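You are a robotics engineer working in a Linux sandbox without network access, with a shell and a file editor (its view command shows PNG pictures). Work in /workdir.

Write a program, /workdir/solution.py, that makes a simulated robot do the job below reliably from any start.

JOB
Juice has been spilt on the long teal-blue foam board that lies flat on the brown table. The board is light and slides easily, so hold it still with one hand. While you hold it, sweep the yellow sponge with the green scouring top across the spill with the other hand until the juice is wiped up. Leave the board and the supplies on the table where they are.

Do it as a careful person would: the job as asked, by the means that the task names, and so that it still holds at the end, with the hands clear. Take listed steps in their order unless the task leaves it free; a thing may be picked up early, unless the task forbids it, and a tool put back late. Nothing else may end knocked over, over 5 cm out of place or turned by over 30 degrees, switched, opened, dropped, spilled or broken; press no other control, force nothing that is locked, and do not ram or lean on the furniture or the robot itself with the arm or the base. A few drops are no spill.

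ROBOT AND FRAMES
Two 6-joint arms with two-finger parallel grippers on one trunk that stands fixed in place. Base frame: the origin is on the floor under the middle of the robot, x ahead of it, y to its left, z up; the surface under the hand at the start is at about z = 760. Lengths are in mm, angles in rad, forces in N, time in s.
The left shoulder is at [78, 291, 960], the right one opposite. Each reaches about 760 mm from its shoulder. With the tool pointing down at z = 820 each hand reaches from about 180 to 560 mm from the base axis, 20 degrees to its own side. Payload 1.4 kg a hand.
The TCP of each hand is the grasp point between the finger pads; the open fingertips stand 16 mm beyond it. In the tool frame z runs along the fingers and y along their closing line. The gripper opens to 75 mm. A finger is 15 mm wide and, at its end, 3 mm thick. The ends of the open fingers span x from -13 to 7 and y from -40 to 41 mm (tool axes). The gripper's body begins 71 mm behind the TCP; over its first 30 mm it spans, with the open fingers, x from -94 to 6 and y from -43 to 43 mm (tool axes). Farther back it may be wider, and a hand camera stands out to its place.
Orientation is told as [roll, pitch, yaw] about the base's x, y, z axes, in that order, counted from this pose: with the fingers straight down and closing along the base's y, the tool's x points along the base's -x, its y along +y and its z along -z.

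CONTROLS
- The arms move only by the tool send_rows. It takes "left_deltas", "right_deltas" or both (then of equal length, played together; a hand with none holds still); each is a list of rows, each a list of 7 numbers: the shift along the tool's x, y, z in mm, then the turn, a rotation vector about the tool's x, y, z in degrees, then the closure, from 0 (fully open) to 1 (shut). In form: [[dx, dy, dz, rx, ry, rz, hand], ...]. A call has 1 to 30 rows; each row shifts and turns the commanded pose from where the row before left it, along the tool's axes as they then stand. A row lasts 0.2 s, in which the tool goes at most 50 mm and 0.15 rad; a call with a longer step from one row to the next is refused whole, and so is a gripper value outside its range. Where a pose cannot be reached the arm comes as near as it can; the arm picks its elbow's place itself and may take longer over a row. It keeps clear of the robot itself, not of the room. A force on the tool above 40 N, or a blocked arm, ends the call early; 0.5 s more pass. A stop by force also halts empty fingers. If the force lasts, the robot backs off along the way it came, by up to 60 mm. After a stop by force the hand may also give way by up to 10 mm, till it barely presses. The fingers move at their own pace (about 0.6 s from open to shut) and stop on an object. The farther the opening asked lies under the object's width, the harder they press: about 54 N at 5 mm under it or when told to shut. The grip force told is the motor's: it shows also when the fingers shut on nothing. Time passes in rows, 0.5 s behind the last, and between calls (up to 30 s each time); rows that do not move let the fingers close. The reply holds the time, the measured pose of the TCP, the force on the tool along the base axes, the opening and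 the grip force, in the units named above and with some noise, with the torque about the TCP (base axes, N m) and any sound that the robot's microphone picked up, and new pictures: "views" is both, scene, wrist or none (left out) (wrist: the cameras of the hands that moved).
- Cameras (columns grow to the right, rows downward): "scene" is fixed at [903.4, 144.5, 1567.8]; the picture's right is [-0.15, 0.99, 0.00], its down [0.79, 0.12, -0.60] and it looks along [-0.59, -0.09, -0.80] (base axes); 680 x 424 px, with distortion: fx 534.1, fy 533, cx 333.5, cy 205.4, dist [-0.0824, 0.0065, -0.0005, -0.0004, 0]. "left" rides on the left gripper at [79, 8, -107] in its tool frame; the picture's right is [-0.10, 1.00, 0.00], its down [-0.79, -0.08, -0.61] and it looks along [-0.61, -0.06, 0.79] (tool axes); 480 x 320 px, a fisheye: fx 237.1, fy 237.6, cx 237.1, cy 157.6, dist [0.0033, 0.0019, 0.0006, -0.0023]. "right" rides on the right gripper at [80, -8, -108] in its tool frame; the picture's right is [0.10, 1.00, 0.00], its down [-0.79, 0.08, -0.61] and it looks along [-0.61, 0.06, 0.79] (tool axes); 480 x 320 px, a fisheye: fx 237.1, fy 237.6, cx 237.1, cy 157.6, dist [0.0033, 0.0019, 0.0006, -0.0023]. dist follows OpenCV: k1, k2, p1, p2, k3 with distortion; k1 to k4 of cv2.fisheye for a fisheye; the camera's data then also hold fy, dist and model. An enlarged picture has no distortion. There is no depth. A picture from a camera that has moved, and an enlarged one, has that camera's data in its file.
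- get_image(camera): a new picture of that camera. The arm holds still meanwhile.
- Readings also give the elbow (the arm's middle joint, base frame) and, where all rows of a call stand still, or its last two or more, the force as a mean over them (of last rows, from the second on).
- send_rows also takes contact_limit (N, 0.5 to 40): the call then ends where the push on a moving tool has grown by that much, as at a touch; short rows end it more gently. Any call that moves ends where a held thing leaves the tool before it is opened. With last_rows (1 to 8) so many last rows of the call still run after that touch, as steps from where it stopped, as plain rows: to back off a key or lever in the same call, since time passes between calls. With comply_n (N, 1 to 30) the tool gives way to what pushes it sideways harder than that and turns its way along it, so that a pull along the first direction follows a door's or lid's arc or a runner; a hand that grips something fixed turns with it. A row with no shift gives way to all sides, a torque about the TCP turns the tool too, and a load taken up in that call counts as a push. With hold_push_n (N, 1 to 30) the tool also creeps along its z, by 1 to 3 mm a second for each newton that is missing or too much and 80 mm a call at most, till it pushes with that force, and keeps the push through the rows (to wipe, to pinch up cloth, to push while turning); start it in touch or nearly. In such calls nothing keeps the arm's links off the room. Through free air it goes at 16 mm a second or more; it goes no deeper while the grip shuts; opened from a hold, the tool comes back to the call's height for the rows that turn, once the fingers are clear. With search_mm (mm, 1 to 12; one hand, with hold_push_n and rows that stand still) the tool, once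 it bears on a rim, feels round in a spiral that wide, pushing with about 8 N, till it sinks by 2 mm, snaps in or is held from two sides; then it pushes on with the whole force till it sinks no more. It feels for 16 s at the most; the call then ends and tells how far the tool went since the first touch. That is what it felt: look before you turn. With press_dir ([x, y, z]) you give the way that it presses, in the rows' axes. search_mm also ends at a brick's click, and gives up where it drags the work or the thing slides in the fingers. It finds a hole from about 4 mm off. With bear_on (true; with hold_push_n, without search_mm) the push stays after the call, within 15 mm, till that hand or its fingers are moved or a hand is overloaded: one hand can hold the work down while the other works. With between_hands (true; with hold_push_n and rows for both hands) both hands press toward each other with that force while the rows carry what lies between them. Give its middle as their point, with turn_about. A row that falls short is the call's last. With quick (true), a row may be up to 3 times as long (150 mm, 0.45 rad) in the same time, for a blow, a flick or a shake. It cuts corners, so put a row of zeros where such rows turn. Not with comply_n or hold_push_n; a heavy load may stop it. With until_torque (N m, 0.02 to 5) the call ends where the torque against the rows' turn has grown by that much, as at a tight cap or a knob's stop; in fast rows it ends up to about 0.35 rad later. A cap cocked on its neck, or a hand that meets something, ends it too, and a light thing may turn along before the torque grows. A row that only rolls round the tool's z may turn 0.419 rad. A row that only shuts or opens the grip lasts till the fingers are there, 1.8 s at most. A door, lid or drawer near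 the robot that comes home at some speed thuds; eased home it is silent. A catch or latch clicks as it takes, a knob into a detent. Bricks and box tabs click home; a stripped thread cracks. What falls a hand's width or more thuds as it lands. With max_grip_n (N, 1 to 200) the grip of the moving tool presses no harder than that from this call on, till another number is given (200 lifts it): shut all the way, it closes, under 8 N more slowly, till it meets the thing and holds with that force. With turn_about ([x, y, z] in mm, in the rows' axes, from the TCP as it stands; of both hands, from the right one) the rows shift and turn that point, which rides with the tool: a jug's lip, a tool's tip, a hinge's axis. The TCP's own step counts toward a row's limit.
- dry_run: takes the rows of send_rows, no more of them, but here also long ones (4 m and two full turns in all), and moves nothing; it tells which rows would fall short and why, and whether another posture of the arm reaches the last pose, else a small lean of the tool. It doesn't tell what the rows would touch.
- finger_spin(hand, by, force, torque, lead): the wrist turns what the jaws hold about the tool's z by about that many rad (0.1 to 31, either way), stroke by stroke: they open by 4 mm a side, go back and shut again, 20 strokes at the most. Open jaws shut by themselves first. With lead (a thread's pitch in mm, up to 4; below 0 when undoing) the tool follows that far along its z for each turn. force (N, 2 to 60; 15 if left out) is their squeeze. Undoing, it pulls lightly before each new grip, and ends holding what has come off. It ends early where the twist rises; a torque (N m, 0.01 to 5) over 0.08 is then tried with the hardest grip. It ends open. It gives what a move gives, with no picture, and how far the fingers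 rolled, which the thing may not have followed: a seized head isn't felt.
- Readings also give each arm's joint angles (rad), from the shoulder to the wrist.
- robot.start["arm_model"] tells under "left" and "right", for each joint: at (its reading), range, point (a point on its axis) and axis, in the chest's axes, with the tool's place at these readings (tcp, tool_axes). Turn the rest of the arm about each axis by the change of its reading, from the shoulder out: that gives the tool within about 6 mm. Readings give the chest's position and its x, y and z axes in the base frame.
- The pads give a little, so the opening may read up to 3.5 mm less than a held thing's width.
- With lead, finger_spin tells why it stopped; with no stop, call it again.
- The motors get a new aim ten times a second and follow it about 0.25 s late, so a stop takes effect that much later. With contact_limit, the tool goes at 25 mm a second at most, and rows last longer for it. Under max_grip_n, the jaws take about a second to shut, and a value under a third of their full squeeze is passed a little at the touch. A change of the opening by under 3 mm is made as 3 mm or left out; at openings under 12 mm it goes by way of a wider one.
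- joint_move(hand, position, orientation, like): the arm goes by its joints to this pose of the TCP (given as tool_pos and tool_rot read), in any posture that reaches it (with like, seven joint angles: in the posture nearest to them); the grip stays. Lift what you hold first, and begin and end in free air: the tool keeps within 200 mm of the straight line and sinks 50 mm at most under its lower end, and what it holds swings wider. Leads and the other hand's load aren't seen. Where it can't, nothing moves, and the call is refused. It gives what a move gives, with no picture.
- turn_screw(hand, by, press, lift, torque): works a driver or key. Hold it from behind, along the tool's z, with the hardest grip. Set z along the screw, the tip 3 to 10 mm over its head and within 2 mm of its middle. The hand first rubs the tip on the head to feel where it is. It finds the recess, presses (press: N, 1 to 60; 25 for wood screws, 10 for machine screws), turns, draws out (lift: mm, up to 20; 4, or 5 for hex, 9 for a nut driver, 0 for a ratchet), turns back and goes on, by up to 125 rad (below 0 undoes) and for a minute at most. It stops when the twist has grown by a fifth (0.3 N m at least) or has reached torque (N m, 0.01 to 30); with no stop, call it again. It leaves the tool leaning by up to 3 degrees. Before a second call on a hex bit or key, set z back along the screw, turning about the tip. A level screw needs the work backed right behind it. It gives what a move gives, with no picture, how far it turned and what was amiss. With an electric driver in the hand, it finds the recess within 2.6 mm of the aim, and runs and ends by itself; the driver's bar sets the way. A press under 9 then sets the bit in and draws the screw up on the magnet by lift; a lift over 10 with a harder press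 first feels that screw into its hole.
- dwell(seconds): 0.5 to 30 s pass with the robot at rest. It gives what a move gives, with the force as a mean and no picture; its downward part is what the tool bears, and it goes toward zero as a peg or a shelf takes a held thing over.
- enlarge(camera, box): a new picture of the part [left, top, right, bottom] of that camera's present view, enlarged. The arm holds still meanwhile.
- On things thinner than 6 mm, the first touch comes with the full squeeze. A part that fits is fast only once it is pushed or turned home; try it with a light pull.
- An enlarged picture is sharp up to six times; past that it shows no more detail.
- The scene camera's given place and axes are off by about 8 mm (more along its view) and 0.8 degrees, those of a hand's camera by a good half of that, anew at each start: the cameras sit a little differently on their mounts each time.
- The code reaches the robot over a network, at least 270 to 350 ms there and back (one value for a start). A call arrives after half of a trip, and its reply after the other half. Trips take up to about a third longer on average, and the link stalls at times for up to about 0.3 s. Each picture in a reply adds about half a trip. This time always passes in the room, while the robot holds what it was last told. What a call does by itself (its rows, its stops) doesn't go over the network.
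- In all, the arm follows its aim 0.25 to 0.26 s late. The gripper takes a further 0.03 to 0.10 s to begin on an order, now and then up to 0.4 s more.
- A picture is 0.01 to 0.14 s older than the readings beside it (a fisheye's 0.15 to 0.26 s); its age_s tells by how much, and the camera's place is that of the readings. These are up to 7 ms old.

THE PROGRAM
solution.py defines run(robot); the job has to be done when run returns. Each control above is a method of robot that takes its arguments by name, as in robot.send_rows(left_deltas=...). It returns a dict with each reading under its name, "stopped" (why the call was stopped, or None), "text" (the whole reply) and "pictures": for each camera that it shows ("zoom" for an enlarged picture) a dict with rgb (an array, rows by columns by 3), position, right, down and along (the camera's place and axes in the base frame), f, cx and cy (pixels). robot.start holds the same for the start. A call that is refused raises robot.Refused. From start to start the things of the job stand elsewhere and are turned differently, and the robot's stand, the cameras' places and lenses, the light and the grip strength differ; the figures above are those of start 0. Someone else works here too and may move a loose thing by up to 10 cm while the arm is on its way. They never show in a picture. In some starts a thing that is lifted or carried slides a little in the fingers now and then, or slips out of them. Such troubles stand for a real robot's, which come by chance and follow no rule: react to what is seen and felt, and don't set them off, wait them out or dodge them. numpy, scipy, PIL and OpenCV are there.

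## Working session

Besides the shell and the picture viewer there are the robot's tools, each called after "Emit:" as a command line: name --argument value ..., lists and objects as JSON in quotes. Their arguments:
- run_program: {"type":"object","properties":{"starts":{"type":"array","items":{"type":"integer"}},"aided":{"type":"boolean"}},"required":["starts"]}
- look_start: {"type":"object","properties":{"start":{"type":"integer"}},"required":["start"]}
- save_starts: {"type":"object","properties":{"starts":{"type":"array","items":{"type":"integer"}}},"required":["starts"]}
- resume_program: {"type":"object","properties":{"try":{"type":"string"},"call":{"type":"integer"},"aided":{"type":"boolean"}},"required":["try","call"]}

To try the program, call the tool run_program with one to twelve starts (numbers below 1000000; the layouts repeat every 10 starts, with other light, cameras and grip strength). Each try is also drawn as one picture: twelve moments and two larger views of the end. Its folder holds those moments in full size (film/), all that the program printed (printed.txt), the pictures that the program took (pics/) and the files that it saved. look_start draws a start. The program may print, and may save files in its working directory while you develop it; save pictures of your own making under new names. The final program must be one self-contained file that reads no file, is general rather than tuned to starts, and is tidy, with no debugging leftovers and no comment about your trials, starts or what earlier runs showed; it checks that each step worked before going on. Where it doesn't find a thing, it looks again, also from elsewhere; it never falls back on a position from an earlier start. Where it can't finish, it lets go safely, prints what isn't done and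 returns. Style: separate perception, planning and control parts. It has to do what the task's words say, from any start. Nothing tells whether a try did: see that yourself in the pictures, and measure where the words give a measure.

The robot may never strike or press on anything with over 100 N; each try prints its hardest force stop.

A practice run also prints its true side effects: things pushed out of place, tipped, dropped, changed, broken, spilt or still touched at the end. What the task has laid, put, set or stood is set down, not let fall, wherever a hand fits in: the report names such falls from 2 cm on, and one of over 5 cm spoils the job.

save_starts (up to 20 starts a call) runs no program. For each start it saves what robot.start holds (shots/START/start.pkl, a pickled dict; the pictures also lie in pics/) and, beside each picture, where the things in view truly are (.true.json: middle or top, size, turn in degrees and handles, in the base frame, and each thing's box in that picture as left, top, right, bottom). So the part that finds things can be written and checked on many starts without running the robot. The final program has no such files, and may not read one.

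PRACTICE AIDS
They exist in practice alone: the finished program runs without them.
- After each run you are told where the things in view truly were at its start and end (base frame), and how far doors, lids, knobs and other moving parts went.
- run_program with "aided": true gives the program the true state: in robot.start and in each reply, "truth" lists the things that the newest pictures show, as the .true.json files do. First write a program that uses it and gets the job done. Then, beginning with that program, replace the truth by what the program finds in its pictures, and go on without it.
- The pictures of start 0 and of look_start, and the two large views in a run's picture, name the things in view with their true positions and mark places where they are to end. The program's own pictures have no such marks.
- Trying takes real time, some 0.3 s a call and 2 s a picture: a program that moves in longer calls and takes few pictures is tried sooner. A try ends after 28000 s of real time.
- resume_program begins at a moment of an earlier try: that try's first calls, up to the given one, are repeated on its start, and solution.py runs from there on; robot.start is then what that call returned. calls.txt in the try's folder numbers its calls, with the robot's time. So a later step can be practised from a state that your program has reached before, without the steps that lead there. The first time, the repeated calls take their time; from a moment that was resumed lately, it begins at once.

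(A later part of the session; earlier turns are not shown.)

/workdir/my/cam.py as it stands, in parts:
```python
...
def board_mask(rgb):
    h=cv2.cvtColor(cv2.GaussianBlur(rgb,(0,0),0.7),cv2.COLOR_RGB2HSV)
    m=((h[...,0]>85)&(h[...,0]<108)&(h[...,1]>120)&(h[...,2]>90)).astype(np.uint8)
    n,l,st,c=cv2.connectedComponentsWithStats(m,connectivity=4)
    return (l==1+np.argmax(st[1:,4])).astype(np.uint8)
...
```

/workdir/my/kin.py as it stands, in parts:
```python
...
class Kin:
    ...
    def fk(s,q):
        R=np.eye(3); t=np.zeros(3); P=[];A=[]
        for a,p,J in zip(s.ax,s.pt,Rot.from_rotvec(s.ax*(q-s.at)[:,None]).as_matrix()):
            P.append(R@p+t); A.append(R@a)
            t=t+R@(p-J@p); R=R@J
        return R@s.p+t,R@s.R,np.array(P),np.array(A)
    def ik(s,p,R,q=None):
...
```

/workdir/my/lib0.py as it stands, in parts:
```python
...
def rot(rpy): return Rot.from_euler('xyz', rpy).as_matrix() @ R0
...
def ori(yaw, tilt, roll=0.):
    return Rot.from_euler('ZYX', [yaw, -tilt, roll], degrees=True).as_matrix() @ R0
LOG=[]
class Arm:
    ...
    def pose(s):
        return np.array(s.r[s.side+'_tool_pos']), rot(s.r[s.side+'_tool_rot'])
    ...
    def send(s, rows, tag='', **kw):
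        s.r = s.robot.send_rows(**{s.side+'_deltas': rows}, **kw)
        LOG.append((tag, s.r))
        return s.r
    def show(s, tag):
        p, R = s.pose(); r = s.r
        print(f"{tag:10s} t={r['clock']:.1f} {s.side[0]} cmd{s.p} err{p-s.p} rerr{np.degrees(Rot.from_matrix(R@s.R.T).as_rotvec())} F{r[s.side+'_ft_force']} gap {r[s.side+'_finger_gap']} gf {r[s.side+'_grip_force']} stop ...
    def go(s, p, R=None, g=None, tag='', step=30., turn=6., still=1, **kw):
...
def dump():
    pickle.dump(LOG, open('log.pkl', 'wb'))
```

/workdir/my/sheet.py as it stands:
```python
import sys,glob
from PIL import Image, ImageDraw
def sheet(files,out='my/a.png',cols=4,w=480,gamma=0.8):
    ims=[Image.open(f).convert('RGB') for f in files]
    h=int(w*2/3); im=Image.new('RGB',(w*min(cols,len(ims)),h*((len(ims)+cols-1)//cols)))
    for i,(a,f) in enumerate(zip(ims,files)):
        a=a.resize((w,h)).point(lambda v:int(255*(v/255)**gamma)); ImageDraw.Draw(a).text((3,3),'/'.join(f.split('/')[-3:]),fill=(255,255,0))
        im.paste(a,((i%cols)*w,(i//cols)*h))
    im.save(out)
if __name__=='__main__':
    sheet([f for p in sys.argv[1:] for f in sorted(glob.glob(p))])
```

View /workdir/my/a.png

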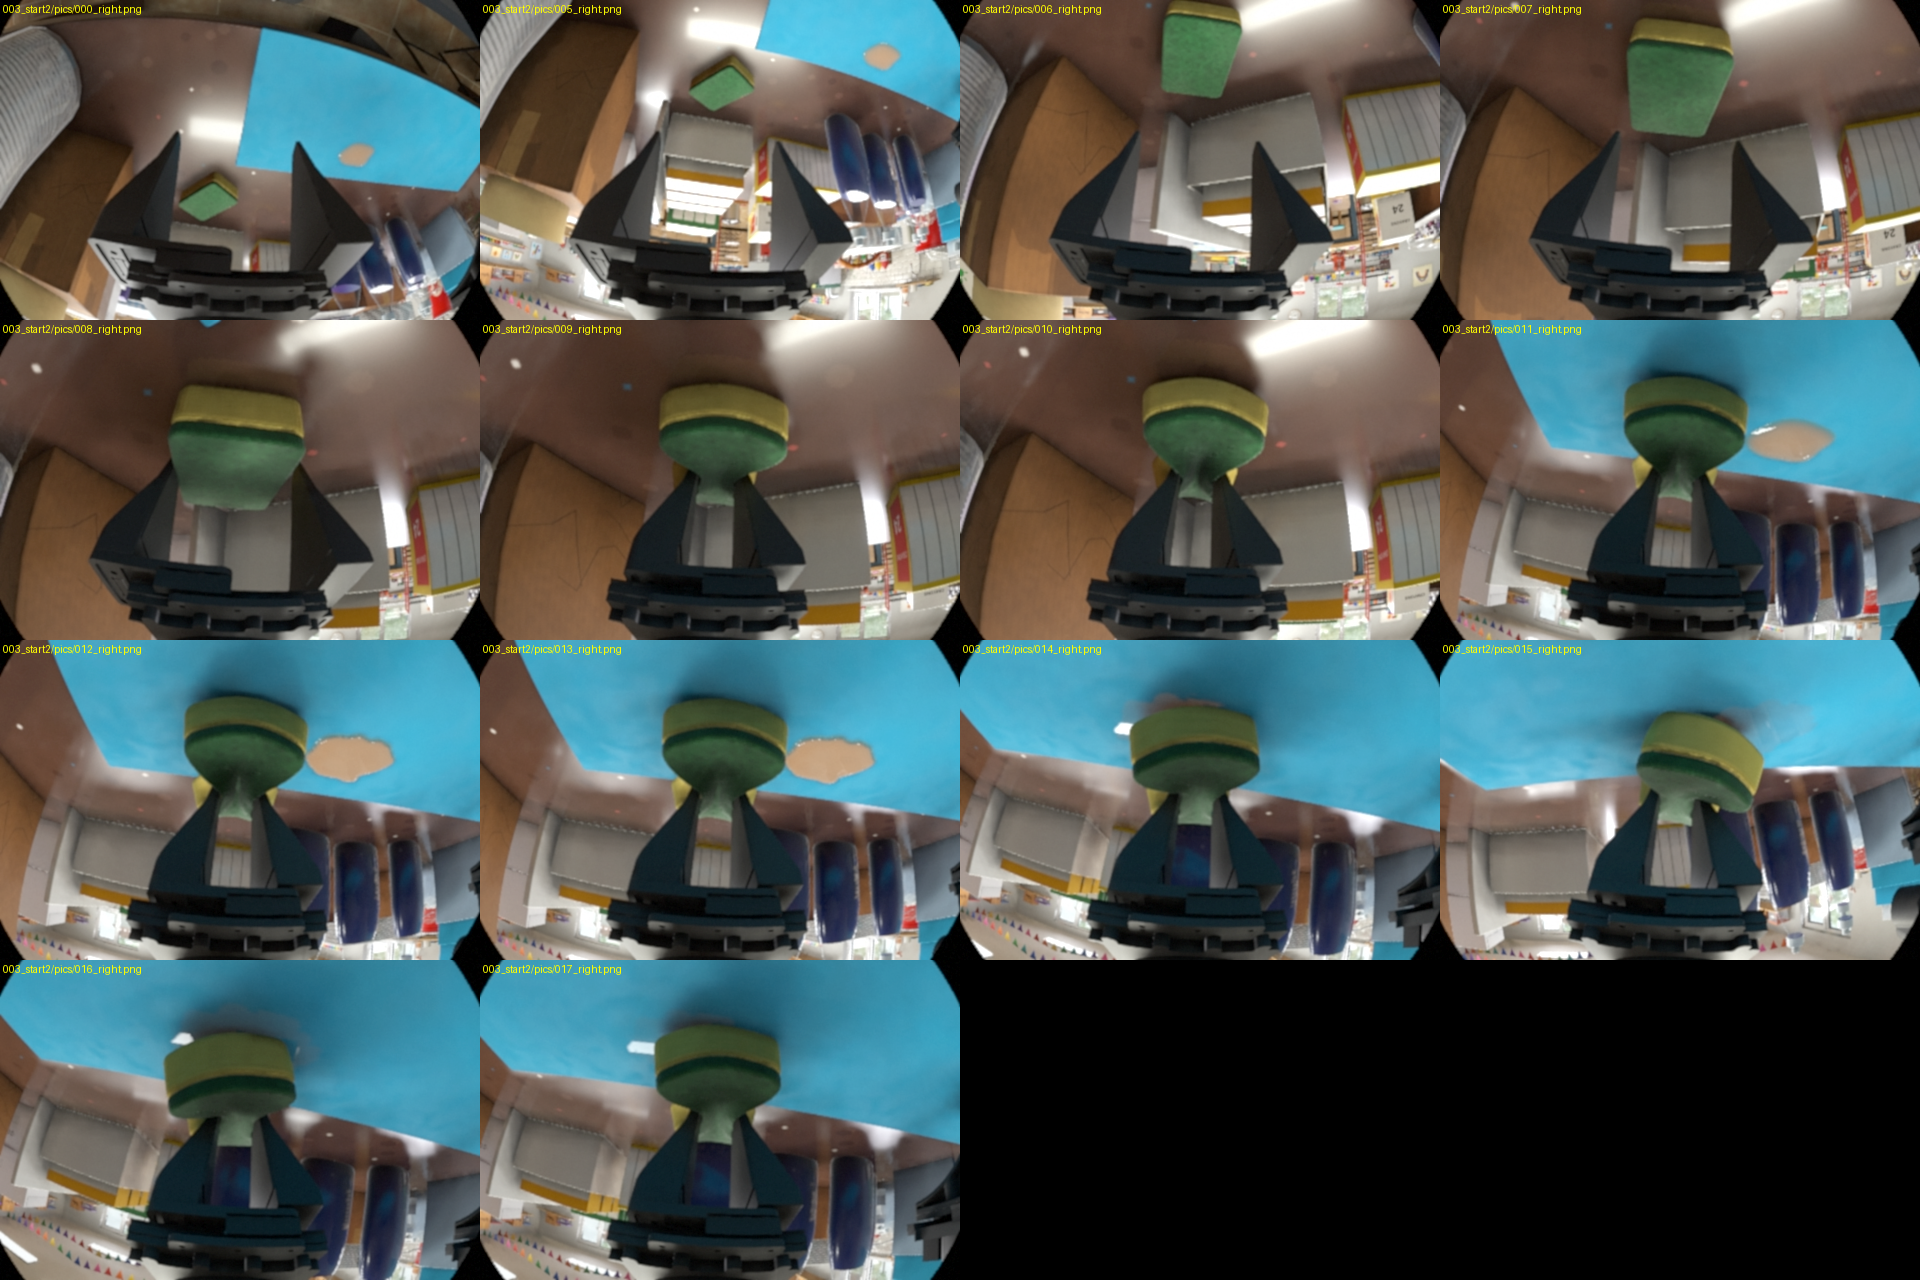

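```bash
cd /workdir; python3 -c "
from PIL import Image
import glob
fs=sorted(glob.glob('runs/003_start2/pics/*scene.png'))[-8:]
im=Image.new('RGB',(4*480,2*400))
for i,f in enumerate(fs):
    im.paste(Image.open(f).crop((260,150,420,283)).resize((480,400),Image.BICUBIC),((i%4)*480,(i//4)*400))
im.save('my/a.png')
"
```

```text
(no output)
```

View /workdir/my/a.png

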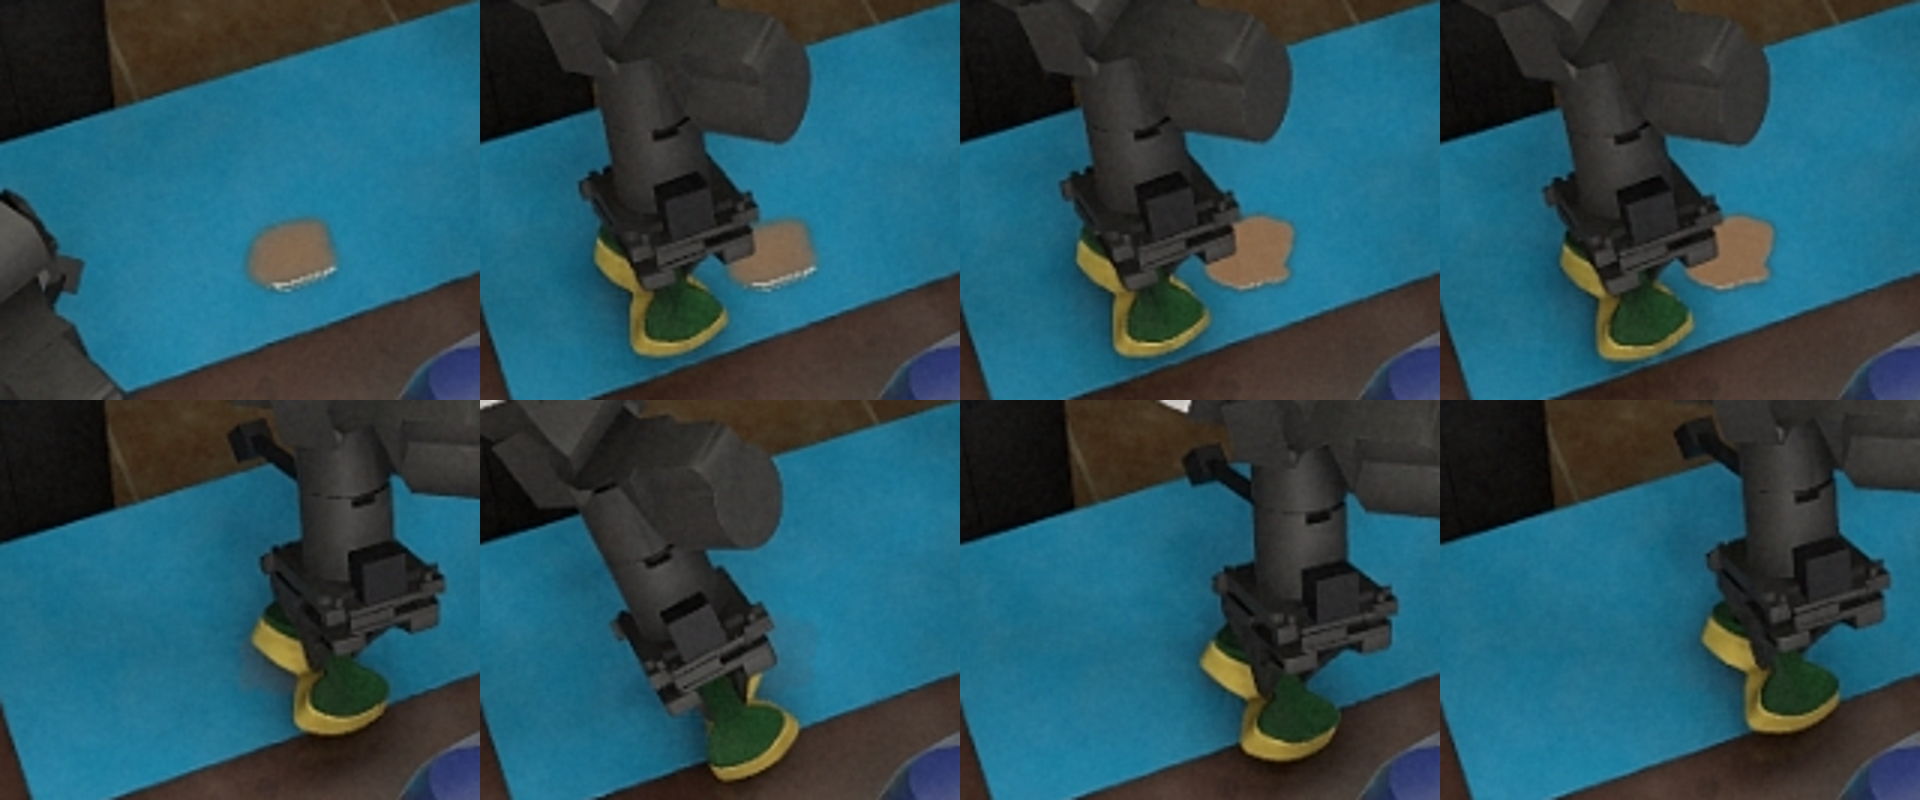

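```bash
cd /workdir; cat >> my/lib0.py <<'E'
def project(d,P):
    R=np.column_stack([d['right'],d['down'],d['along']]); q=(np.asarray(P,float)-d['position'])@R
    if d.get('model')=='fisheye':
        r=np.hypot(q[0],q[1]); t=np.arctan2(r,q[2]); return q[:2]/r*t*d['f']+[d['cx'],d['cy']]
    return q[:2]/q[2]*d['f']+[d['cx'],d['cy']]
def zoom(robot,cam,d,P,w,tag):
    u,v=project(d,P); H,W=d['rgb'].shape[:2]
    r=robot.enlarge(camera=cam,box=[int(max(0,u-w)),int(max(0,v-w*.62)),int(min(W,u+w)),int(min(H,v+w*.62))]); LOG.append((tag,r))
E
cat > my/e3.py <<'E'
def run(robot):
    LOG.append(('start', robot.start))
    T={t['name']:t for t in robot.start['truth']}
    B=T['teal foam board']; S=T['sponge']
    C=np.array(S['corners'])[:,:2]; e=max([C[1]-C[0],C[2]-C[1]],key=np.linalg.norm); yaw=(np.degrees(np.arctan2(e[1],e[0]))+90)%180-90
    c=np.array(S['centre']); b=np.array(B['centre']); sp=b+[54,-97,3]
    L, Rr = Arm(robot,'left'), Arm(robot,'right')
    sc=robot.start['pictures']['scene']
    h=b+[0,160,3]
    L.go(h+[0,0,50], ori(-70,0), g=1, tag='labove')
    L.go(h+[0,0,0], tag='ltouch', step=4, contact_limit=6, still=0)
    L.send([[0]*6+[1]]*8,'lhold',hold_push_n=12,bear_on=True,views='both'); L.show('lhold')
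    lc=L.r['pictures']['left']
    def look(tag):
        zoom(robot,'scene',sc,sp,70,tag); zoom(robot,'left',lc,sp,90,tag)
    look('before')
    tilt=30
    Rg=ori(yaw,tilt)
    Rr.go(c+[0,0,90]-30*Rg[:,2], Rg, tag='pre')
    Rr.go(c+[0,0,0], Rg, tag='down', step=8, views='wrist')
    Rr.go(Rr.p, g=1, tag='grip', still=2, max_grip_n=12, views='wrist')
    Rr.go(Rr.p+[0,0,45], tag='lift', step=10)
    Rw=ori(45,tilt)
    pd=list(map(float,Rw.T@[0,0,-1]))
    for k in range(5):
        a=sp+[-5,-85,0]
        Rr.go(a+[0,0,45], Rw, tag='carry', step=20)
        Rr.go(a+[0,0,14], Rw, tag='low', step=5, views='wrist')
        Rr.send([[0]*6+[1]]*6,'press',hold_push_n=3,press_dir=pd); Rr.show('press')
        for j in range(1 if k==0 else 2):
            d=Rw.T@[0,8*(-1)**j,0]
            for half in range(2):
                Rr.send([[*map(float,d),0,0,0,1]]*10,'wipe',hold_push_n=3,press_dir=pd,views='wrist' if k<2 else 'none'); Rr.p=Rr.p+Rw@d*10; Rr.show('wipe')
        Rr.go(Rr.p+[0,0,40],tag='up',step=10)
        Rr.p[2]=Rr.pose()[0][2]+5
        Rr.go(sp+[-40,-150,60],tag='away',step=25,views='wrist')
        look(f'after{k}')
    dump()
E
cat my/lib0.py my/e3.py > solution.py
```

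```text
(no output)
```

Emit:
run_program --starts '[2]' --aided true

```text
start 2: the program ran to its end; ended at 133 s after 62 calls; force stops 0; side effects: sponge tipped; teal foam board is still touched; sponge is still touched; picture: runs/004_start2/film.png
truly, at the start (base frame, mm): teal foam board middle [370.0, 200.0, 762.0], turned 90.0 degrees; sponge middle [554.0, -139.0, 776.0]; paper plate pack middle [350.0, -445.0, 895.0], turned 90.0 degrees; tall brown box middle [540.0, -370.0, 887.0], turned 80.0 degrees; masking tape roll middle [530.0, -375.0, 1039.0], turned 90.0 degrees; dish soap bottle middle [615.0, 135.0, 889.0], turned 68.0 degrees; dish soap bottle middle [650.0, 255.0, 889.0], turned 70.0 degrees; dish soap bottle middle [625.0, 355.0, 889.0], turned 62.0 degrees; pencil box middle [732.0, -142.0, 830.0], turned 87.0 degrees
truly, at the end (base frame, mm): teal foam board middle [379.0, 208.0, 762.0], turned 89.0 degrees; sponge middle [556.0, 274.0, 906.0]; dish soap bottle middle [650.0, 255.0, 889.0], turned 70.0 degrees; dish soap bottle middle [625.0, 355.0, 889.0], turned 62.0 degrees; dish soap bottle middle [615.0, 135.0, 889.0], turned 68.0 degrees; dish soap bottle middle [695.0, 425.0, 889.0], turned 65.0 degrees; crayon multipack middle [760.0, 95.0, 817.0], turned 84.0 degrees; chalk box middle [618.0, 559.0, 950.0], turned 70.0 degrees; chalk box middle [625.0, 585.0, 999.0], turned 74.0 degrees; tissue case middle [635.0, 605.0, 842.0], turned 70.0 degrees; staple box middle [625.0, 590.0, 1045.0], turned 74.0 degrees; chalk box middle [652.0, 651.0, 950.0], turned 70.0 degrees; pencil box middle [732.0, -142.0, 830.0], turned 87.0 degrees
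1.3 170.9  27.3] rerr[ 31.14 -18.4    3.82] F[-4.9, -5.9, 4.3] gap 37.1 gf 8.7 stop=None
press      t=96.6 r cmd[419.  18. 779.] err[ 72.9 172.8  26.5] rerr[ 30.97 -18.24   3.82] F[-5.1, -6.9, 6.7] gap 37.1 gf 8.2 stop=None
wipe       t=99.4 r cmd[419.  98. 779.] err[ 64.1 170.7  37.8] rerr[ 30.75 -18.14   4.06] F[-6.4, -9.0, 1.9] gap 37.1 gf 7.1 stop=None
wipe       t=100.6 r cmd[419. 178. 779.] err[ 64.2 100.1  41.5] rerr[ 30.79 -18.28   3.91] F[-5.2, -7.3, 1.2] gap 37.1 gf 8.1 stop=None
wipe       t=103.4 r cmd[419.  98. 779.] err[ 64.4 168.8  41.5] rerr[ 39.35 -17.42   4.49] F[-1.2, 7.8, 10.9] gap 37.1 gf 7.8 stop=None
wipe       t=106.8 r cmd[419.  18. 779.] err[ 88.2 209.3  75.4] rerr[ 50.63 -23.87   5.34] F[-1.4, -1.5, 0.8] gap 37.1 gf 7.7 stop=stopped in row 10 (right hand): the arm was blocked (hand on something outside); the commanded pose is now the measured one
up         t=108.6 r cmd[419.  18. 819.] err[ 73.1 179.4  38.7] rerr[ 47.86 -22.88   5.17] F[3.7, 3.8, -2.1] gap 37.1 gf 7.6 stop=None
away       t=110.4 r cmd[384. -47. 825.] err[119.9 244.   41.1] rerr[ 56.06 -28.71   6.82] F[-7.5, -9.2, 18.8] gap 37.1 gf 7.8 stop=None
carry      t=113.3 r cmd[419.  18. 810.] err[ 96.2 214.8  44.5] rerr[ 50.15 -25.22   5.84] F[-4.2, -6.6, 4.2] gap 37.1 gf 6.9 stop=None
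low        t=115.7 r cmd[419.  18. 779.] err[110.9 243.7  79.3] rerr[ 51.56 -26.45   6.1 ] F[-6.6, -8.2, 7.3] gap 37.1 gf 7.7 stop=None
press      t=117.9 r cmd[419.  18. 779.] err[111.8 245.2  79.6] rerr[ 51.66 -26.58   6.18] F[-5.7, -8.9, 7.6] gap 37.1 gf 7.7 stop=None
wipe       t=120.3 r cmd[419.  98. 779.] err[ 91.  205.   84.3] rerr[ 48.97 -24.59   6.1 ] F[-7.3, -9.3, 2.9] gap 37.1 gf 7.4 stop=None
wipe       t=121.3 r cmd[419. 178. 779.] err[ 91.  125.   84.4] rerr[ 49.01 -24.65   6.25] F[-5.6, -8.1, 1.4] gap 37.1 gf 7.4 stop=None
wipe       t=124.2 r cmd[419.  98. 779.] err[102.8 192.4  87.5] rerr[ 56.99 -26.31   7.76] F[-4.1, 2.1, 9.3] gap 37.1 gf 7.8 stop=None
wipe       t=127.5 r cmd[419.  18. 779.] err[108.4 244.9 112.8] rerr[ 68.01 -31.1   11.5 ] F[-5.9, -5.8, 2.4] gap 37.1 gf 7.2 stop=stopped in row 10 (right hand): the arm was blocked (hand on something outside); the commanded pose is now the measured one
up         t=129.3 r cmd[419.  18. 819.] err[ 99.1 209.5  69.7] rerr[ 65.83 -30.43  10.67] F[5.5, 5.2, -2.8] gap 37.1 gf 7.5 stop=None
away       t=131.3 r cmd[384. -47. 825.] err[166.1 309.9  73. ] rerr[ 73.87 -39.83  13.21] F[-3.5, -4.9, 10.9] gap 37.1 gf 7.5 stop=None
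```

```bash
cd /workdir; R=$(ls -d runs/* | tail -1); python3 my/sheet.py "$R/pics/*zoom.png"
```

```text
(no output)
```

View /workdir/my/a.png

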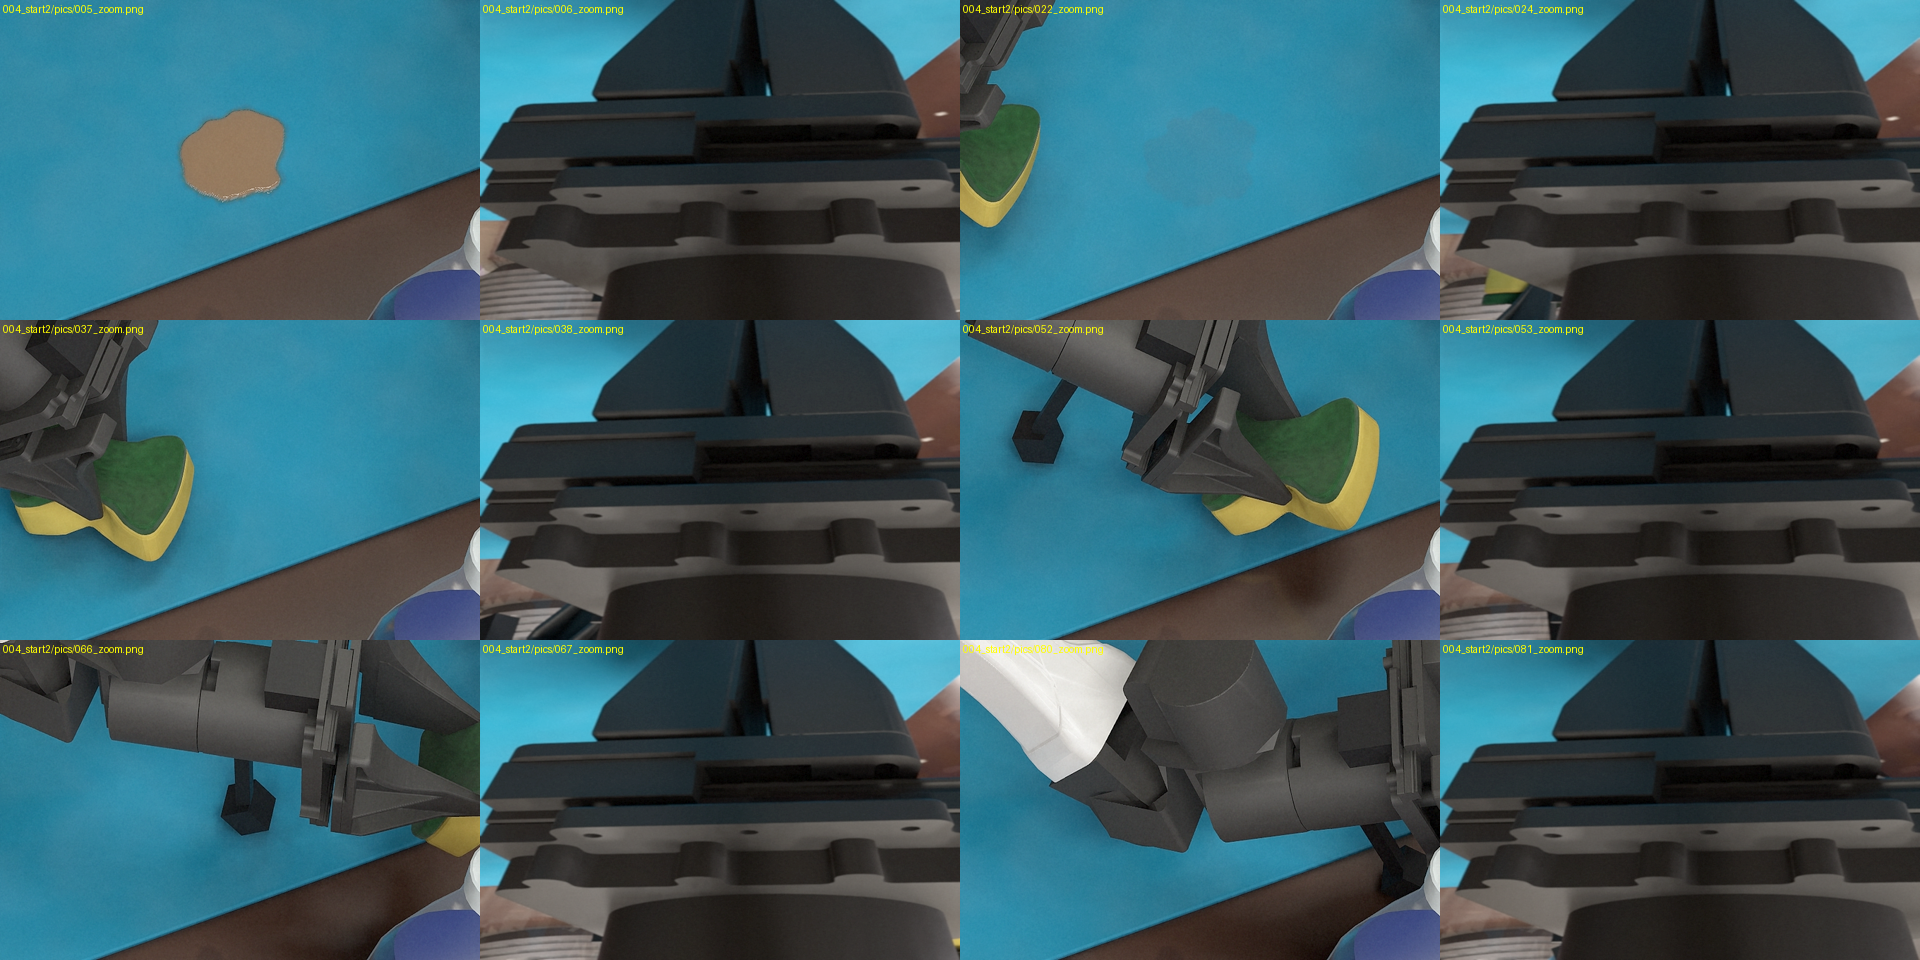

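```bash
cd /workdir; head -42 runs/004_start2/printed.txt | cut -c1-260 | sed 's/  */ /g'; ls -la --time-style=full-iso runs/004_start2 runs/003_start2 runs/002_start0 | grep -v "^total"; ls -la --time-style=full-iso runs/004_start2/pics | head -8
```

```text
labove t=3.3 l cmd[370. 360. 815.] err[ 4. -1.4 2.7] rerr[ 0.07 -0.52 0.27] F[-0.2, -0.1, 1.8] gap 0.0 gf 42.3 stop=None
ltouch t=6.9 l cmd[370. 360. 765.] err[ 3.8 -0.1 14.8] rerr[ 0.18 -0.48 0.1 ] F[-0.2, 0.1, 1.5] gap 0.0 gf 42.2 stop=stopped in row 13 (left hand): the force on the tool changed by as much as was asked; the commanded pose now lies on the row's line, as fa
lhold t=9.3 l cmd[370. 360. 765.] err[ 3.9 0.6 13.8] rerr[ 0.31 -0.5 0.33] F[-4.0, -1.8, 13.6] gap 0.0 gf 42.6 stop=None
pre t=13.4 r cmd[ 542.74 -129.09 891.98] err[-3.04 2.79 4.82] rerr[0.4 0.08 0.6 ] F[-6.4, -3.2, -1.3] gap 74.9 gf 0.0 stop=None
down t=17.4 r cmd[ 554. -139. 776.] err[1.6 2.7 9.1] rerr[ 0.39 -0.61 0.17] F[-0.9, 0.6, 1.9] gap 74.9 gf 0.0 stop=None
grip t=21.4 r cmd[ 554. -139. 776.] err[2. 2. 6.4] rerr[ 0.31 -0.84 0.23] F[-0.1, 1.5, 1.6] gap 39.9 gf 8.0 stop=None
lift t=23.6 r cmd[ 554. -139. 821.] err[ -3.9 -0.5 -11.4] rerr[-0.58 1.31 0.24] F[-0.4, 0.0, -3.1] gap 37.1 gf 7.7 stop=None
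carry t=27.6 r cmd[419. 18. 810.] err[-0.5 -2.7 -5.9] rerr[-0.36 0.65 -0.71] F[0.7, -1.0, 0.2] gap 37.1 gf 8.0 stop=None
low t=30.0 r cmd[419. 18. 779.] err[ 2.9 0.5 10.8] rerr[ 0.69 -0.56 -0.65] F[-1.1, -0.9, 2.8] gap 37.1 gf 8.2 stop=None
press t=32.2 r cmd[419. 18. 779.] err[5.1 2.1 8.2] rerr[ 1.06 -1.08 -0.71] F[-0.9, -1.0, 4.6] gap 37.1 gf 8.6 stop=None
wipe t=35.0 r cmd[419. 98. 779.] err[12.7 -7.1 6.5] rerr[-0.06 -2.52 -1.11] F[-6.6, -9.7, 5.5] gap 37.1 gf 8.7 stop=None
wipe t=38.0 r cmd[419. 178. 779.] err[14.7 -6. 7.3] rerr[ 0.33 -2.62 -1.11] F[-6.3, -11.4, 5.0] gap 37.1 gf 8.0 stop=None
up t=40.0 r cmd[419. 178. 819.] err[ 1.4 -5.7 -21.3] rerr[-0.91 -0.22 -0.08] F[-0.6, -1.3, -0.4] gap 37.1 gf 7.9 stop=None
away t=43.0 r cmd[384. -47. 825.] err[-1.9 1.1 -2.9] rerr[-0.66 0.52 -0.25] F[3.8, 3.9, -2.1] gap 37.1 gf 7.8 stop=None
carry t=45.9 r cmd[419. 18. 810.] err[-2.1 -1.6 5. ] rerr[ 0.45 -0.23 0.29] F[-1.9, -2.6, 0.3] gap 37.1 gf 7.3 stop=None
low t=48.3 r cmd[419. 18. 779.] err[ 1.5 2.1 11.4] rerr[ 0.85 -0.56 0.21] F[0.8, 0.5, 3.2] gap 37.1 gf 8.0 stop=None
press t=50.5 r cmd[419. 18. 779.] err[3.2 3.7 8.7] rerr[ 1.26 -1.05 0.18] F[2.2, 1.4, 2.6] gap 37.1 gf 8.5 stop=None
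wipe t=53.3 r cmd[419. 98. 779.] err[11.2 -6.4 6.8] rerr[-0.1 -2.48 -1.11] F[-5.4, -10.0, 5.6] gap 37.1 gf 8.1 stop=None
wipe t=56.3 r cmd[419. 178. 779.] err[13.2 -4.9 7.3] rerr[ 0.33 -2.62 -1.06] F[-6.0, -10.5, 4.8] gap 37.1 gf 8.5 stop=None
wipe t=59.2 r cmd[419. 98. 779.] err[16.5 48.7 4.8] rerr[10.13 -5.9 1.33] F[3.4, 9.6, 3.4] gap 37.4 gf 9.1 stop=None
wipe t=62.7 r cmd[419. 18. 779.] err[29.9 81.2 10.9] rerr[17.51 -9.71 3.52] F[-1.3, 0.8, 0.5] gap 37.1 gf 8.5 stop=stopped in row 10 (right hand): the arm was blocked; the commanded pose is now the measured one
up t=64.7 r cmd[419. 18. 819.] err[19. 61.2 -5.9] rerr[14.3 -7.78 3.15] F[3.2, 2.4, -2.0] gap 37.1 gf 7.7 stop=None
away t=66.3 r cmd[384. -47. 825.] err[ 23.6 58.7 -25.2] rerr[13.86 -8.22 2.71] F[3.1, 3.5, -2.3] gap 37.1 gf 8.2 stop=None
carry t=69.2 r cmd[419. 18. 810.] err[23.1 59.2 5. ] rerr[14.44 -8.76 3.14] F[-5.1, -5.0, 0.6] gap 37.1 gf 7.9 stop=None
low t=71.7 r cmd[419. 18. 779.] err[27.5 67.1 9.5] rerr[14.34 -8.76 3.18] F[-5.2, -5.3, 5.5] gap 37.1 gf 8.1 stop=None
press t=73.8 r cmd[419. 18. 779.] err[30.8 70.7 6.6] rerr[14.73 -9.11 3.18] F[-4.3, -4.2, 4.5] gap 37.4 gf 8.7 stop=None
wipe t=76.7 r cmd[419. 98. 779.] err[34.3 71. 9.7] rerr[ 14.78 -10.36 2.51] F[-5.0, -6.9, 4.1] gap 37.1 gf 7.8 stop=None
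wipe t=79.5 r cmd[419. 178. 779.] err[33.6 76.1 10.4] rerr[ 15.15 -10.48 2.41] F[-7.0, -11.2, 4.2] gap 37.1 gf 8.4 stop=None
wipe t=82.3 r cmd[419. 98. 779.] err[ 42.1 136.1 6.5] rerr[ 24.72 -14.27 4.82] F[2.2, 8.8, 5.0] gap 37.4 gf 9.0 stop=None
wipe t=85.6 r cmd[419. 18. 779.] err[ 65.8 168.9 31.6] rerr[ 32.48 -18.28 3.38] F[0.1, 0.2, 0.2] gap 37.1 gf 8.3 stop=stopped in row 10 (right hand): the arm was blocked (hand on something outside); the commanded pose is now the measured one
up t=87.5 r cmd[419. 18. 819.] err[ 49.8 146.3 8. ] rerr[ 30.42 -17.29 3.76] F[3.1, 3.6, -2.0] gap 37.1 gf 8.2 stop=None
away t=89.1 r cmd[384. -47. 825.] err[ 72. 176.8 -7.3] rerr[ 35. -20.85 4.28] F[3.0, 6.0, 2.7] gap 37.1 gf 7.5 stop=None
carry t=92.0 r cmd[419. 18. 810.] err[ 60.5 152.8 12.9] rerr[ 30.98 -18.04 3.66] F[-3.9, -3.3, 1.9] gap 37.1 gf 8.0 stop=None
low t=94.4 r cmd[419. 18. 779.] err[ 71.3 170.9 27.3] rerr[ 31.14 -18.4 3.82] F[-4.9, -5.9, 4.3] gap 37.1 gf 8.7 stop=None
press t=96.6 r cmd[419. 18. 779.] err[ 72.9 172.8 26.5] rerr[ 30.97 -18.24 3.82] F[-5.1, -6.9, 6.7] gap 37.1 gf 8.2 stop=None
wipe t=99.4 r cmd[419. 98. 779.] err[ 64.1 170.7 37.8] rerr[ 30.75 -18.14 4.06] F[-6.4, -9.0, 1.9] gap 37.1 gf 7.1 stop=None
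wipe t=100.6 r cmd[419. 178. 779.] err[ 64.2 100.1 41.5] rerr[ 30.79 -18.28 3.91] F[-5.2, -7.3, 1.2] gap 37.1 gf 8.1 stop=None
wipe t=103.4 r cmd[419. 98. 779.] err[ 64.4 168.8 41.5] rerr[ 39.35 -17.42 4.49] F[-1.2, 7.8, 10.9] gap 37.1 gf 7.8 stop=None
wipe t=106.8 r cmd[419. 18. 779.] err[ 88.2 209.3 75.4] rerr[ 50.63 -23.87 5.34] F[-1.4, -1.5, 0.8] gap 37.1 gf 7.7 stop=stopped in row 10 (right hand): the arm was blocked (hand on something outside); the commanded pose is now the measured one
up t=108.6 r cmd[419. 18. 819.] err[ 73.1 179.4 38.7] rerr[ 47.86 -22.88 5.17] F[3.7, 3.8, -2.1] gap 37.1 gf 7.6 stop=None
away t=110.4 r cmd[384. -47. 825.] err[119.9 244. 41.1] rerr[ 56.06 -28.71 6.82] F[-7.5, -9.2, 18.8] gap 37.1 gf 7.8 stop=None
carry t=113.3 r cmd[419. 18. 810.] err[ 96.2 214.8 44.5] rerr[ 50.15 -25.22 5.84] F[-4.2, -6.6, 4.2] gap 37.1 gf 6.9 stop=None
runs/002_start0:
drwxr-xr-x 4 agent agent     4096 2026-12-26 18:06:38.720738003 +0000 .
drwxr-xr-x 5 agent agent     4096 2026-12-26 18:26:16.800685097 +0000 ..
-rw-r--r-- 1 agent agent      337 1970-01-01 00:00:00.000000000 +0000 calls.txt
drwxr-xr-x 2 agent agent     4096 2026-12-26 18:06:38.708738003 +0000 film
-rw-r--r-- 1 agent agent  1555940 1970-01-01 00:00:00.000000000 +0000 film.png
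-rw-r--r-- 1 agent agent 16386429 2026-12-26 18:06:11.204739239 +0000 log.pkl
drwxr-xr-x 2 agent agent     4096 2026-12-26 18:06:07.873595742 +0000 pics
-rw-r--r-- 1 agent agent     5321 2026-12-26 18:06:11.181299406 +0000 printed.txt
-rw-r--r-- 1 agent agent     3167 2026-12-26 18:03:21.319613270 +0000 solution.py

runs/003_start2:
drwxr-xr-x 4 agent agent     4096 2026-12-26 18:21:21.900698340 +0000 .
drwxr-xr-x 5 agent agent     4096 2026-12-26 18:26:16.800685097 +0000 ..
-rw-r--r-- 1 agent agent      308 1970-01-01 00:00:00.000000000 +0000 calls.txt
drwxr-xr-x 2 agent agent     4096 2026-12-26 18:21:21.872698341 +0000 film
-rw-r--r-- 1 agent agent  1424228 1970-01-01 00:00:00.000000000 +0000 film.png
-rw-r--r-- 1 agent agent 20434082 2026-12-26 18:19:01.284704655 +0000 log.pkl
drwxr-xr-x 2 agent agent     4096 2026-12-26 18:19:01.237068553 +0000 pics
-rw-r--r-- 1 agent agent     7378 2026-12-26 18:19:01.256704656 +0000 printed.txt
-rw-r--r-- 1 agent agent     3869 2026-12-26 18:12:16.505084598 +0000 solution.py

runs/004_start2:
drwxr-xr-x 4 agent agent     4096 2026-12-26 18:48:14.236625932 +0000 .
drwxr-xr-x 5 agent agent     4096 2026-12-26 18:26:16.800685097 +0000 ..
-rw-r--r-- 1 agent agent     1221 1970-01-01 00:00:00.000000000 +0000 calls.txt
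drwxr-xr-x 2 agent agent     4096 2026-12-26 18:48:14.216625933 +0000 film
-rw-r--r-- 1 agent agent  1535179 1970-01-01 00:00:00.000000000 +0000 film.png
-rw-r--r-- 1 agent agent 20982850 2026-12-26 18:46:02.200631862 +0000 log.pkl
drwxr-xr-x 2 agent agent     4096 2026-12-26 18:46:02.160363645 +0000 pics
-rw-r--r-- 1 agent agent     7204 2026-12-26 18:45:52.908632279 +0000 printed.txt
-rw-r--r-- 1 agent agent     4380 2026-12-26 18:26:16.810580734 +0000 solution.py
total 8708
drwxr-xr-x 2 agent agent   4096 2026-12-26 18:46:02.160363645 +0000 .
drwxr-xr-x 4 agent agent   4096 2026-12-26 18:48:14.236625932 +0000 ..
-rw-r--r-- 1 agent agent    272 1970-01-01 00:00:00.000000000 +0000 000_left.json
-rw-r--r-- 1 agent agent 199179 1970-01-01 00:00:00.000000000 +0000 000_left.png
-rw-r--r-- 1 agent agent    272 1970-01-01 00:00:00.000000000 +0000 000_right.json
-rw-r--r-- 1 agent agent 188992 1970-01-01 00:00:00.000000000 +0000 000_right.png
-rw-r--r-- 1 agent agent    274 1970-01-01 00:00:00.000000000 +0000 000_scene.json
```

```bash
cd /workdir; cat > my/c3.py <<'E'
from cam import *
from kin import *
from lib0 import ori,rot
import re
for run in ('002_start0','003_start2','004_start2'):
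    log=pickle.load(open(f'runs/{run}/log.pkl','rb')); st=log[0][1]
    K={s:Kin(st,s) for s in ('left','right')}
    lines=[l for l in open(f'runs/{run}/printed.txt') if ' cmd[' in l]
    prev={s:K[s].at for s in K}
    for l in lines[:16]:
        tag=l.split()[0]; t=float(re.search(r't=(\S+)',l)[1]); side='left' if ' l cmd' in l else 'right'
        r=[r for _,r in log if r.get('clock')==t][0]
        if tag in('still','ltouch','lhold','touch','press','wipe','up'): 
            prev[side]=np.array(r[side+'_joint angles'])[K[side].k]; continue
        cmd=np.array(re.search(r'cmd\[(.*?)\]',l)[1].split(),float); re_=np.array(re.search(r'rerr\[(.*?)\]',l)[1].split(),float)
        Rm=rot(r[side+'_tool_rot']); Rc=Rot.from_rotvec(-np.radians(re_)).as_matrix()@Rm
        q=np.array(r[side+'_joint angles'])[K[side].k]; p,R,_,_=K[side].fk(q); off=np.array(r[side+'_tool_pos'])-p
        qc=K[side].ik(cmd-off,Rc,q)
        print(f'{tag:7s}',side[0],'fkoff',np.round(off,1),'dq',np.round((q-prev[side])*1000).astype(int),'lag',np.round((qc-q)*1000).astype(int))
        prev[side]=q
E
python3 my/c3.py
```

```text
l1      l fkoff [-0.2 -0.1 -0.2] dq [-489 -126  346 -216    6 -486] lag [ 1 -4  2 -3  0 -3]
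r1      r fkoff [ 0.3  0.  -0.3] dq [ -36  387 -318  -71    5  -36] lag [-3 13 -8  0  2 -3]
r2      r fkoff [ 0.2 -0.1 -0.1] dq [ -49 -132  454 -307    4 1338] lag [ -4 -15   5   1  -2   5]
r3      r fkoff [-0.1 -0.3 -0.3] dq [   42   176  -318   127     0 -1337] lag [  4   9 -11   7  -2  -4]
r4      r fkoff [-0.2 -0.4 -0.8] dq [   75  -348   747 -1120   289  -216] lag [  1 -13   3  -4   0  -5]
r5      r fkoff [ 0.1  0.1 -0.4] dq [-105  152 -246   52  -66  -86] lag [ -7   7 -13  13 -11  -4]
r6      r fkoff [ 0.1  0.5 -0.1] dq [  99 -150  255  -63   59   75] lag [  5 -16  -2   3   6   5]
r7      r fkoff [ 0.5 -0.3 -0.2] dq [   2 -108  -80  187    0    0] lag [  6 -10 -14  11   7   7]
r8      r fkoff [ 0.   0.4 -0.2] dq [   0   84   75 -180    2    2] lag [ 3  8  3 -3  4  3]
labove  l fkoff [-0.2 -0.1  0. ] dq [-542  333  217 -559    9 -538] lag [-11   8 -10  -3  -2 -14]
look    r fkoff [ 0.3 -0.3  0.4] dq [ -95 -108  -47 -216  184 -128] lag [ -2 -12   5 -15   8  -5]
pre     r fkoff [-0.4  0.3 -0.5] dq [ -58  757 -791  195  201  651] lag [-8  1 17 -9  9  0]
pre2    r fkoff [-0.   0.2  0.2] dq [ -24   34  181 -230    0  -18] lag [-6 10  7 -2  4 -5]
down    r fkoff [0.4 0.3 0.3] dq [  -4   64   82 -141    0   -5] lag [ -1   2  23 -14   5   0]
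grip    r fkoff [-0.2 -0.3 -0.6] dq [ 0 -7  2 -7  5 -3] lag [-1 11 12  0  0  3]
lift    r fkoff [ 0.2 -0.5  0.3] dq [  2 -14 -26  83  -2   3] lag [ -2 -14  -7   0   2   1]
carry   r fkoff [-0.  -0.3 -0. ] dq [ 393 -213  394 -300  -84 -330] lag [ 7 -9 -6  4  0  3]
labove  l fkoff [ 0.3 -0.  -0.1] dq [ -521   245   340  -608     7 -1737] lag [ -5   0  14  -5   0 -10]
pre     r fkoff [-0.1 -0.5 -0.4] dq [-123  571 -676 -132  470  533] lag [ -5  17 -11  -1   8   6]
down    r fkoff [0.3 0.  0.6] dq [ -30  136  206 -360    0  -22] lag [ -3  14  10 -14   1  -3]
grip    r fkoff [-0.5  0.4 -0.3] dq [ -2   0   9 -16   2  -4] lag [-2 15 -4  6 -1  0]
lift    r fkoff [-0.2  0.5  0. ] dq [  0 -26 -68 135   0   0] lag [ -2 -23   0  -2  -1   0]
carry   r fkoff [ 0.4 -0.1  0.4] dq [  322  -299   604  -590  -496 -1103] lag [  3 -13  -1   0  -3  -8]
low     r fkoff [0.6 0.  0.2] dq [  0  28  28 -84  -2  -2] lag [  3  24   3 -12  -1  -6]
away    r fkoff [-0.1  0.6  0.2] dq [-280 -770 1276 -506 -144 -234] lag [ -8 -12   9 -11  -9 -11]
carry   r fkoff [0.3 0.2 0.6] dq [  63  215 -306   68   20   49] lag [  2  22 -17   1   6   3]
low     r fkoff [-0.1  0.5  0.4] dq [  0  61  11 -82   1   2] lag [  0  25   2 -12   5   0]
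```

```bash
cd /workdir; cat > my/c4.py <<'E'
from cam import *
from PIL import Image
log=pickle.load(open('runs/004_start2/log.pkl','rb'))
ims=[]
aw=[r['pictures']['right']['rgb'] for t,r in log if t=='away' and r['pictures']][:2]
z=[r['pictures']['zoom']['rgb'] for t,r in log if t in('after0','after1')][::2]
lf=[r['pictures']['left']['rgb'] for t,r in log if t=='lhold']
row1=[];row2=[]
for a in aw+z:
    a=cv2.resize(a,(480,320),interpolation=cv2.INTER_AREA); row1.append(a)
    f=cv2.GaussianBlur(a.astype(np.float32),(0,0),1.5)
    q=f[...,0]/(f[...,2]+1); m=board_mask(a)>0; med=np.median(q[m]); print(med,np.percentile(q[m],[1,10,90,99]))
    row2.append(cv2.applyColorMap(np.clip((q-med)*600+100,0,255).astype(np.uint8),cv2.COLORMAP_TURBO)[...,::-1])
Image.fromarray(np.vstack([np.hstack(row1),np.hstack(row2)])).save('my/a.png')
E
python3 my/c4.py
```

```text
0.26744032 [0.22 0.24 0.31 0.46]
0.2716874 [0.22 0.23 0.35 0.44]
0.22611745 [0.18 0.19 0.26 0.31]
0.21930599 [0.18 0.19 0.26 0.29]
```

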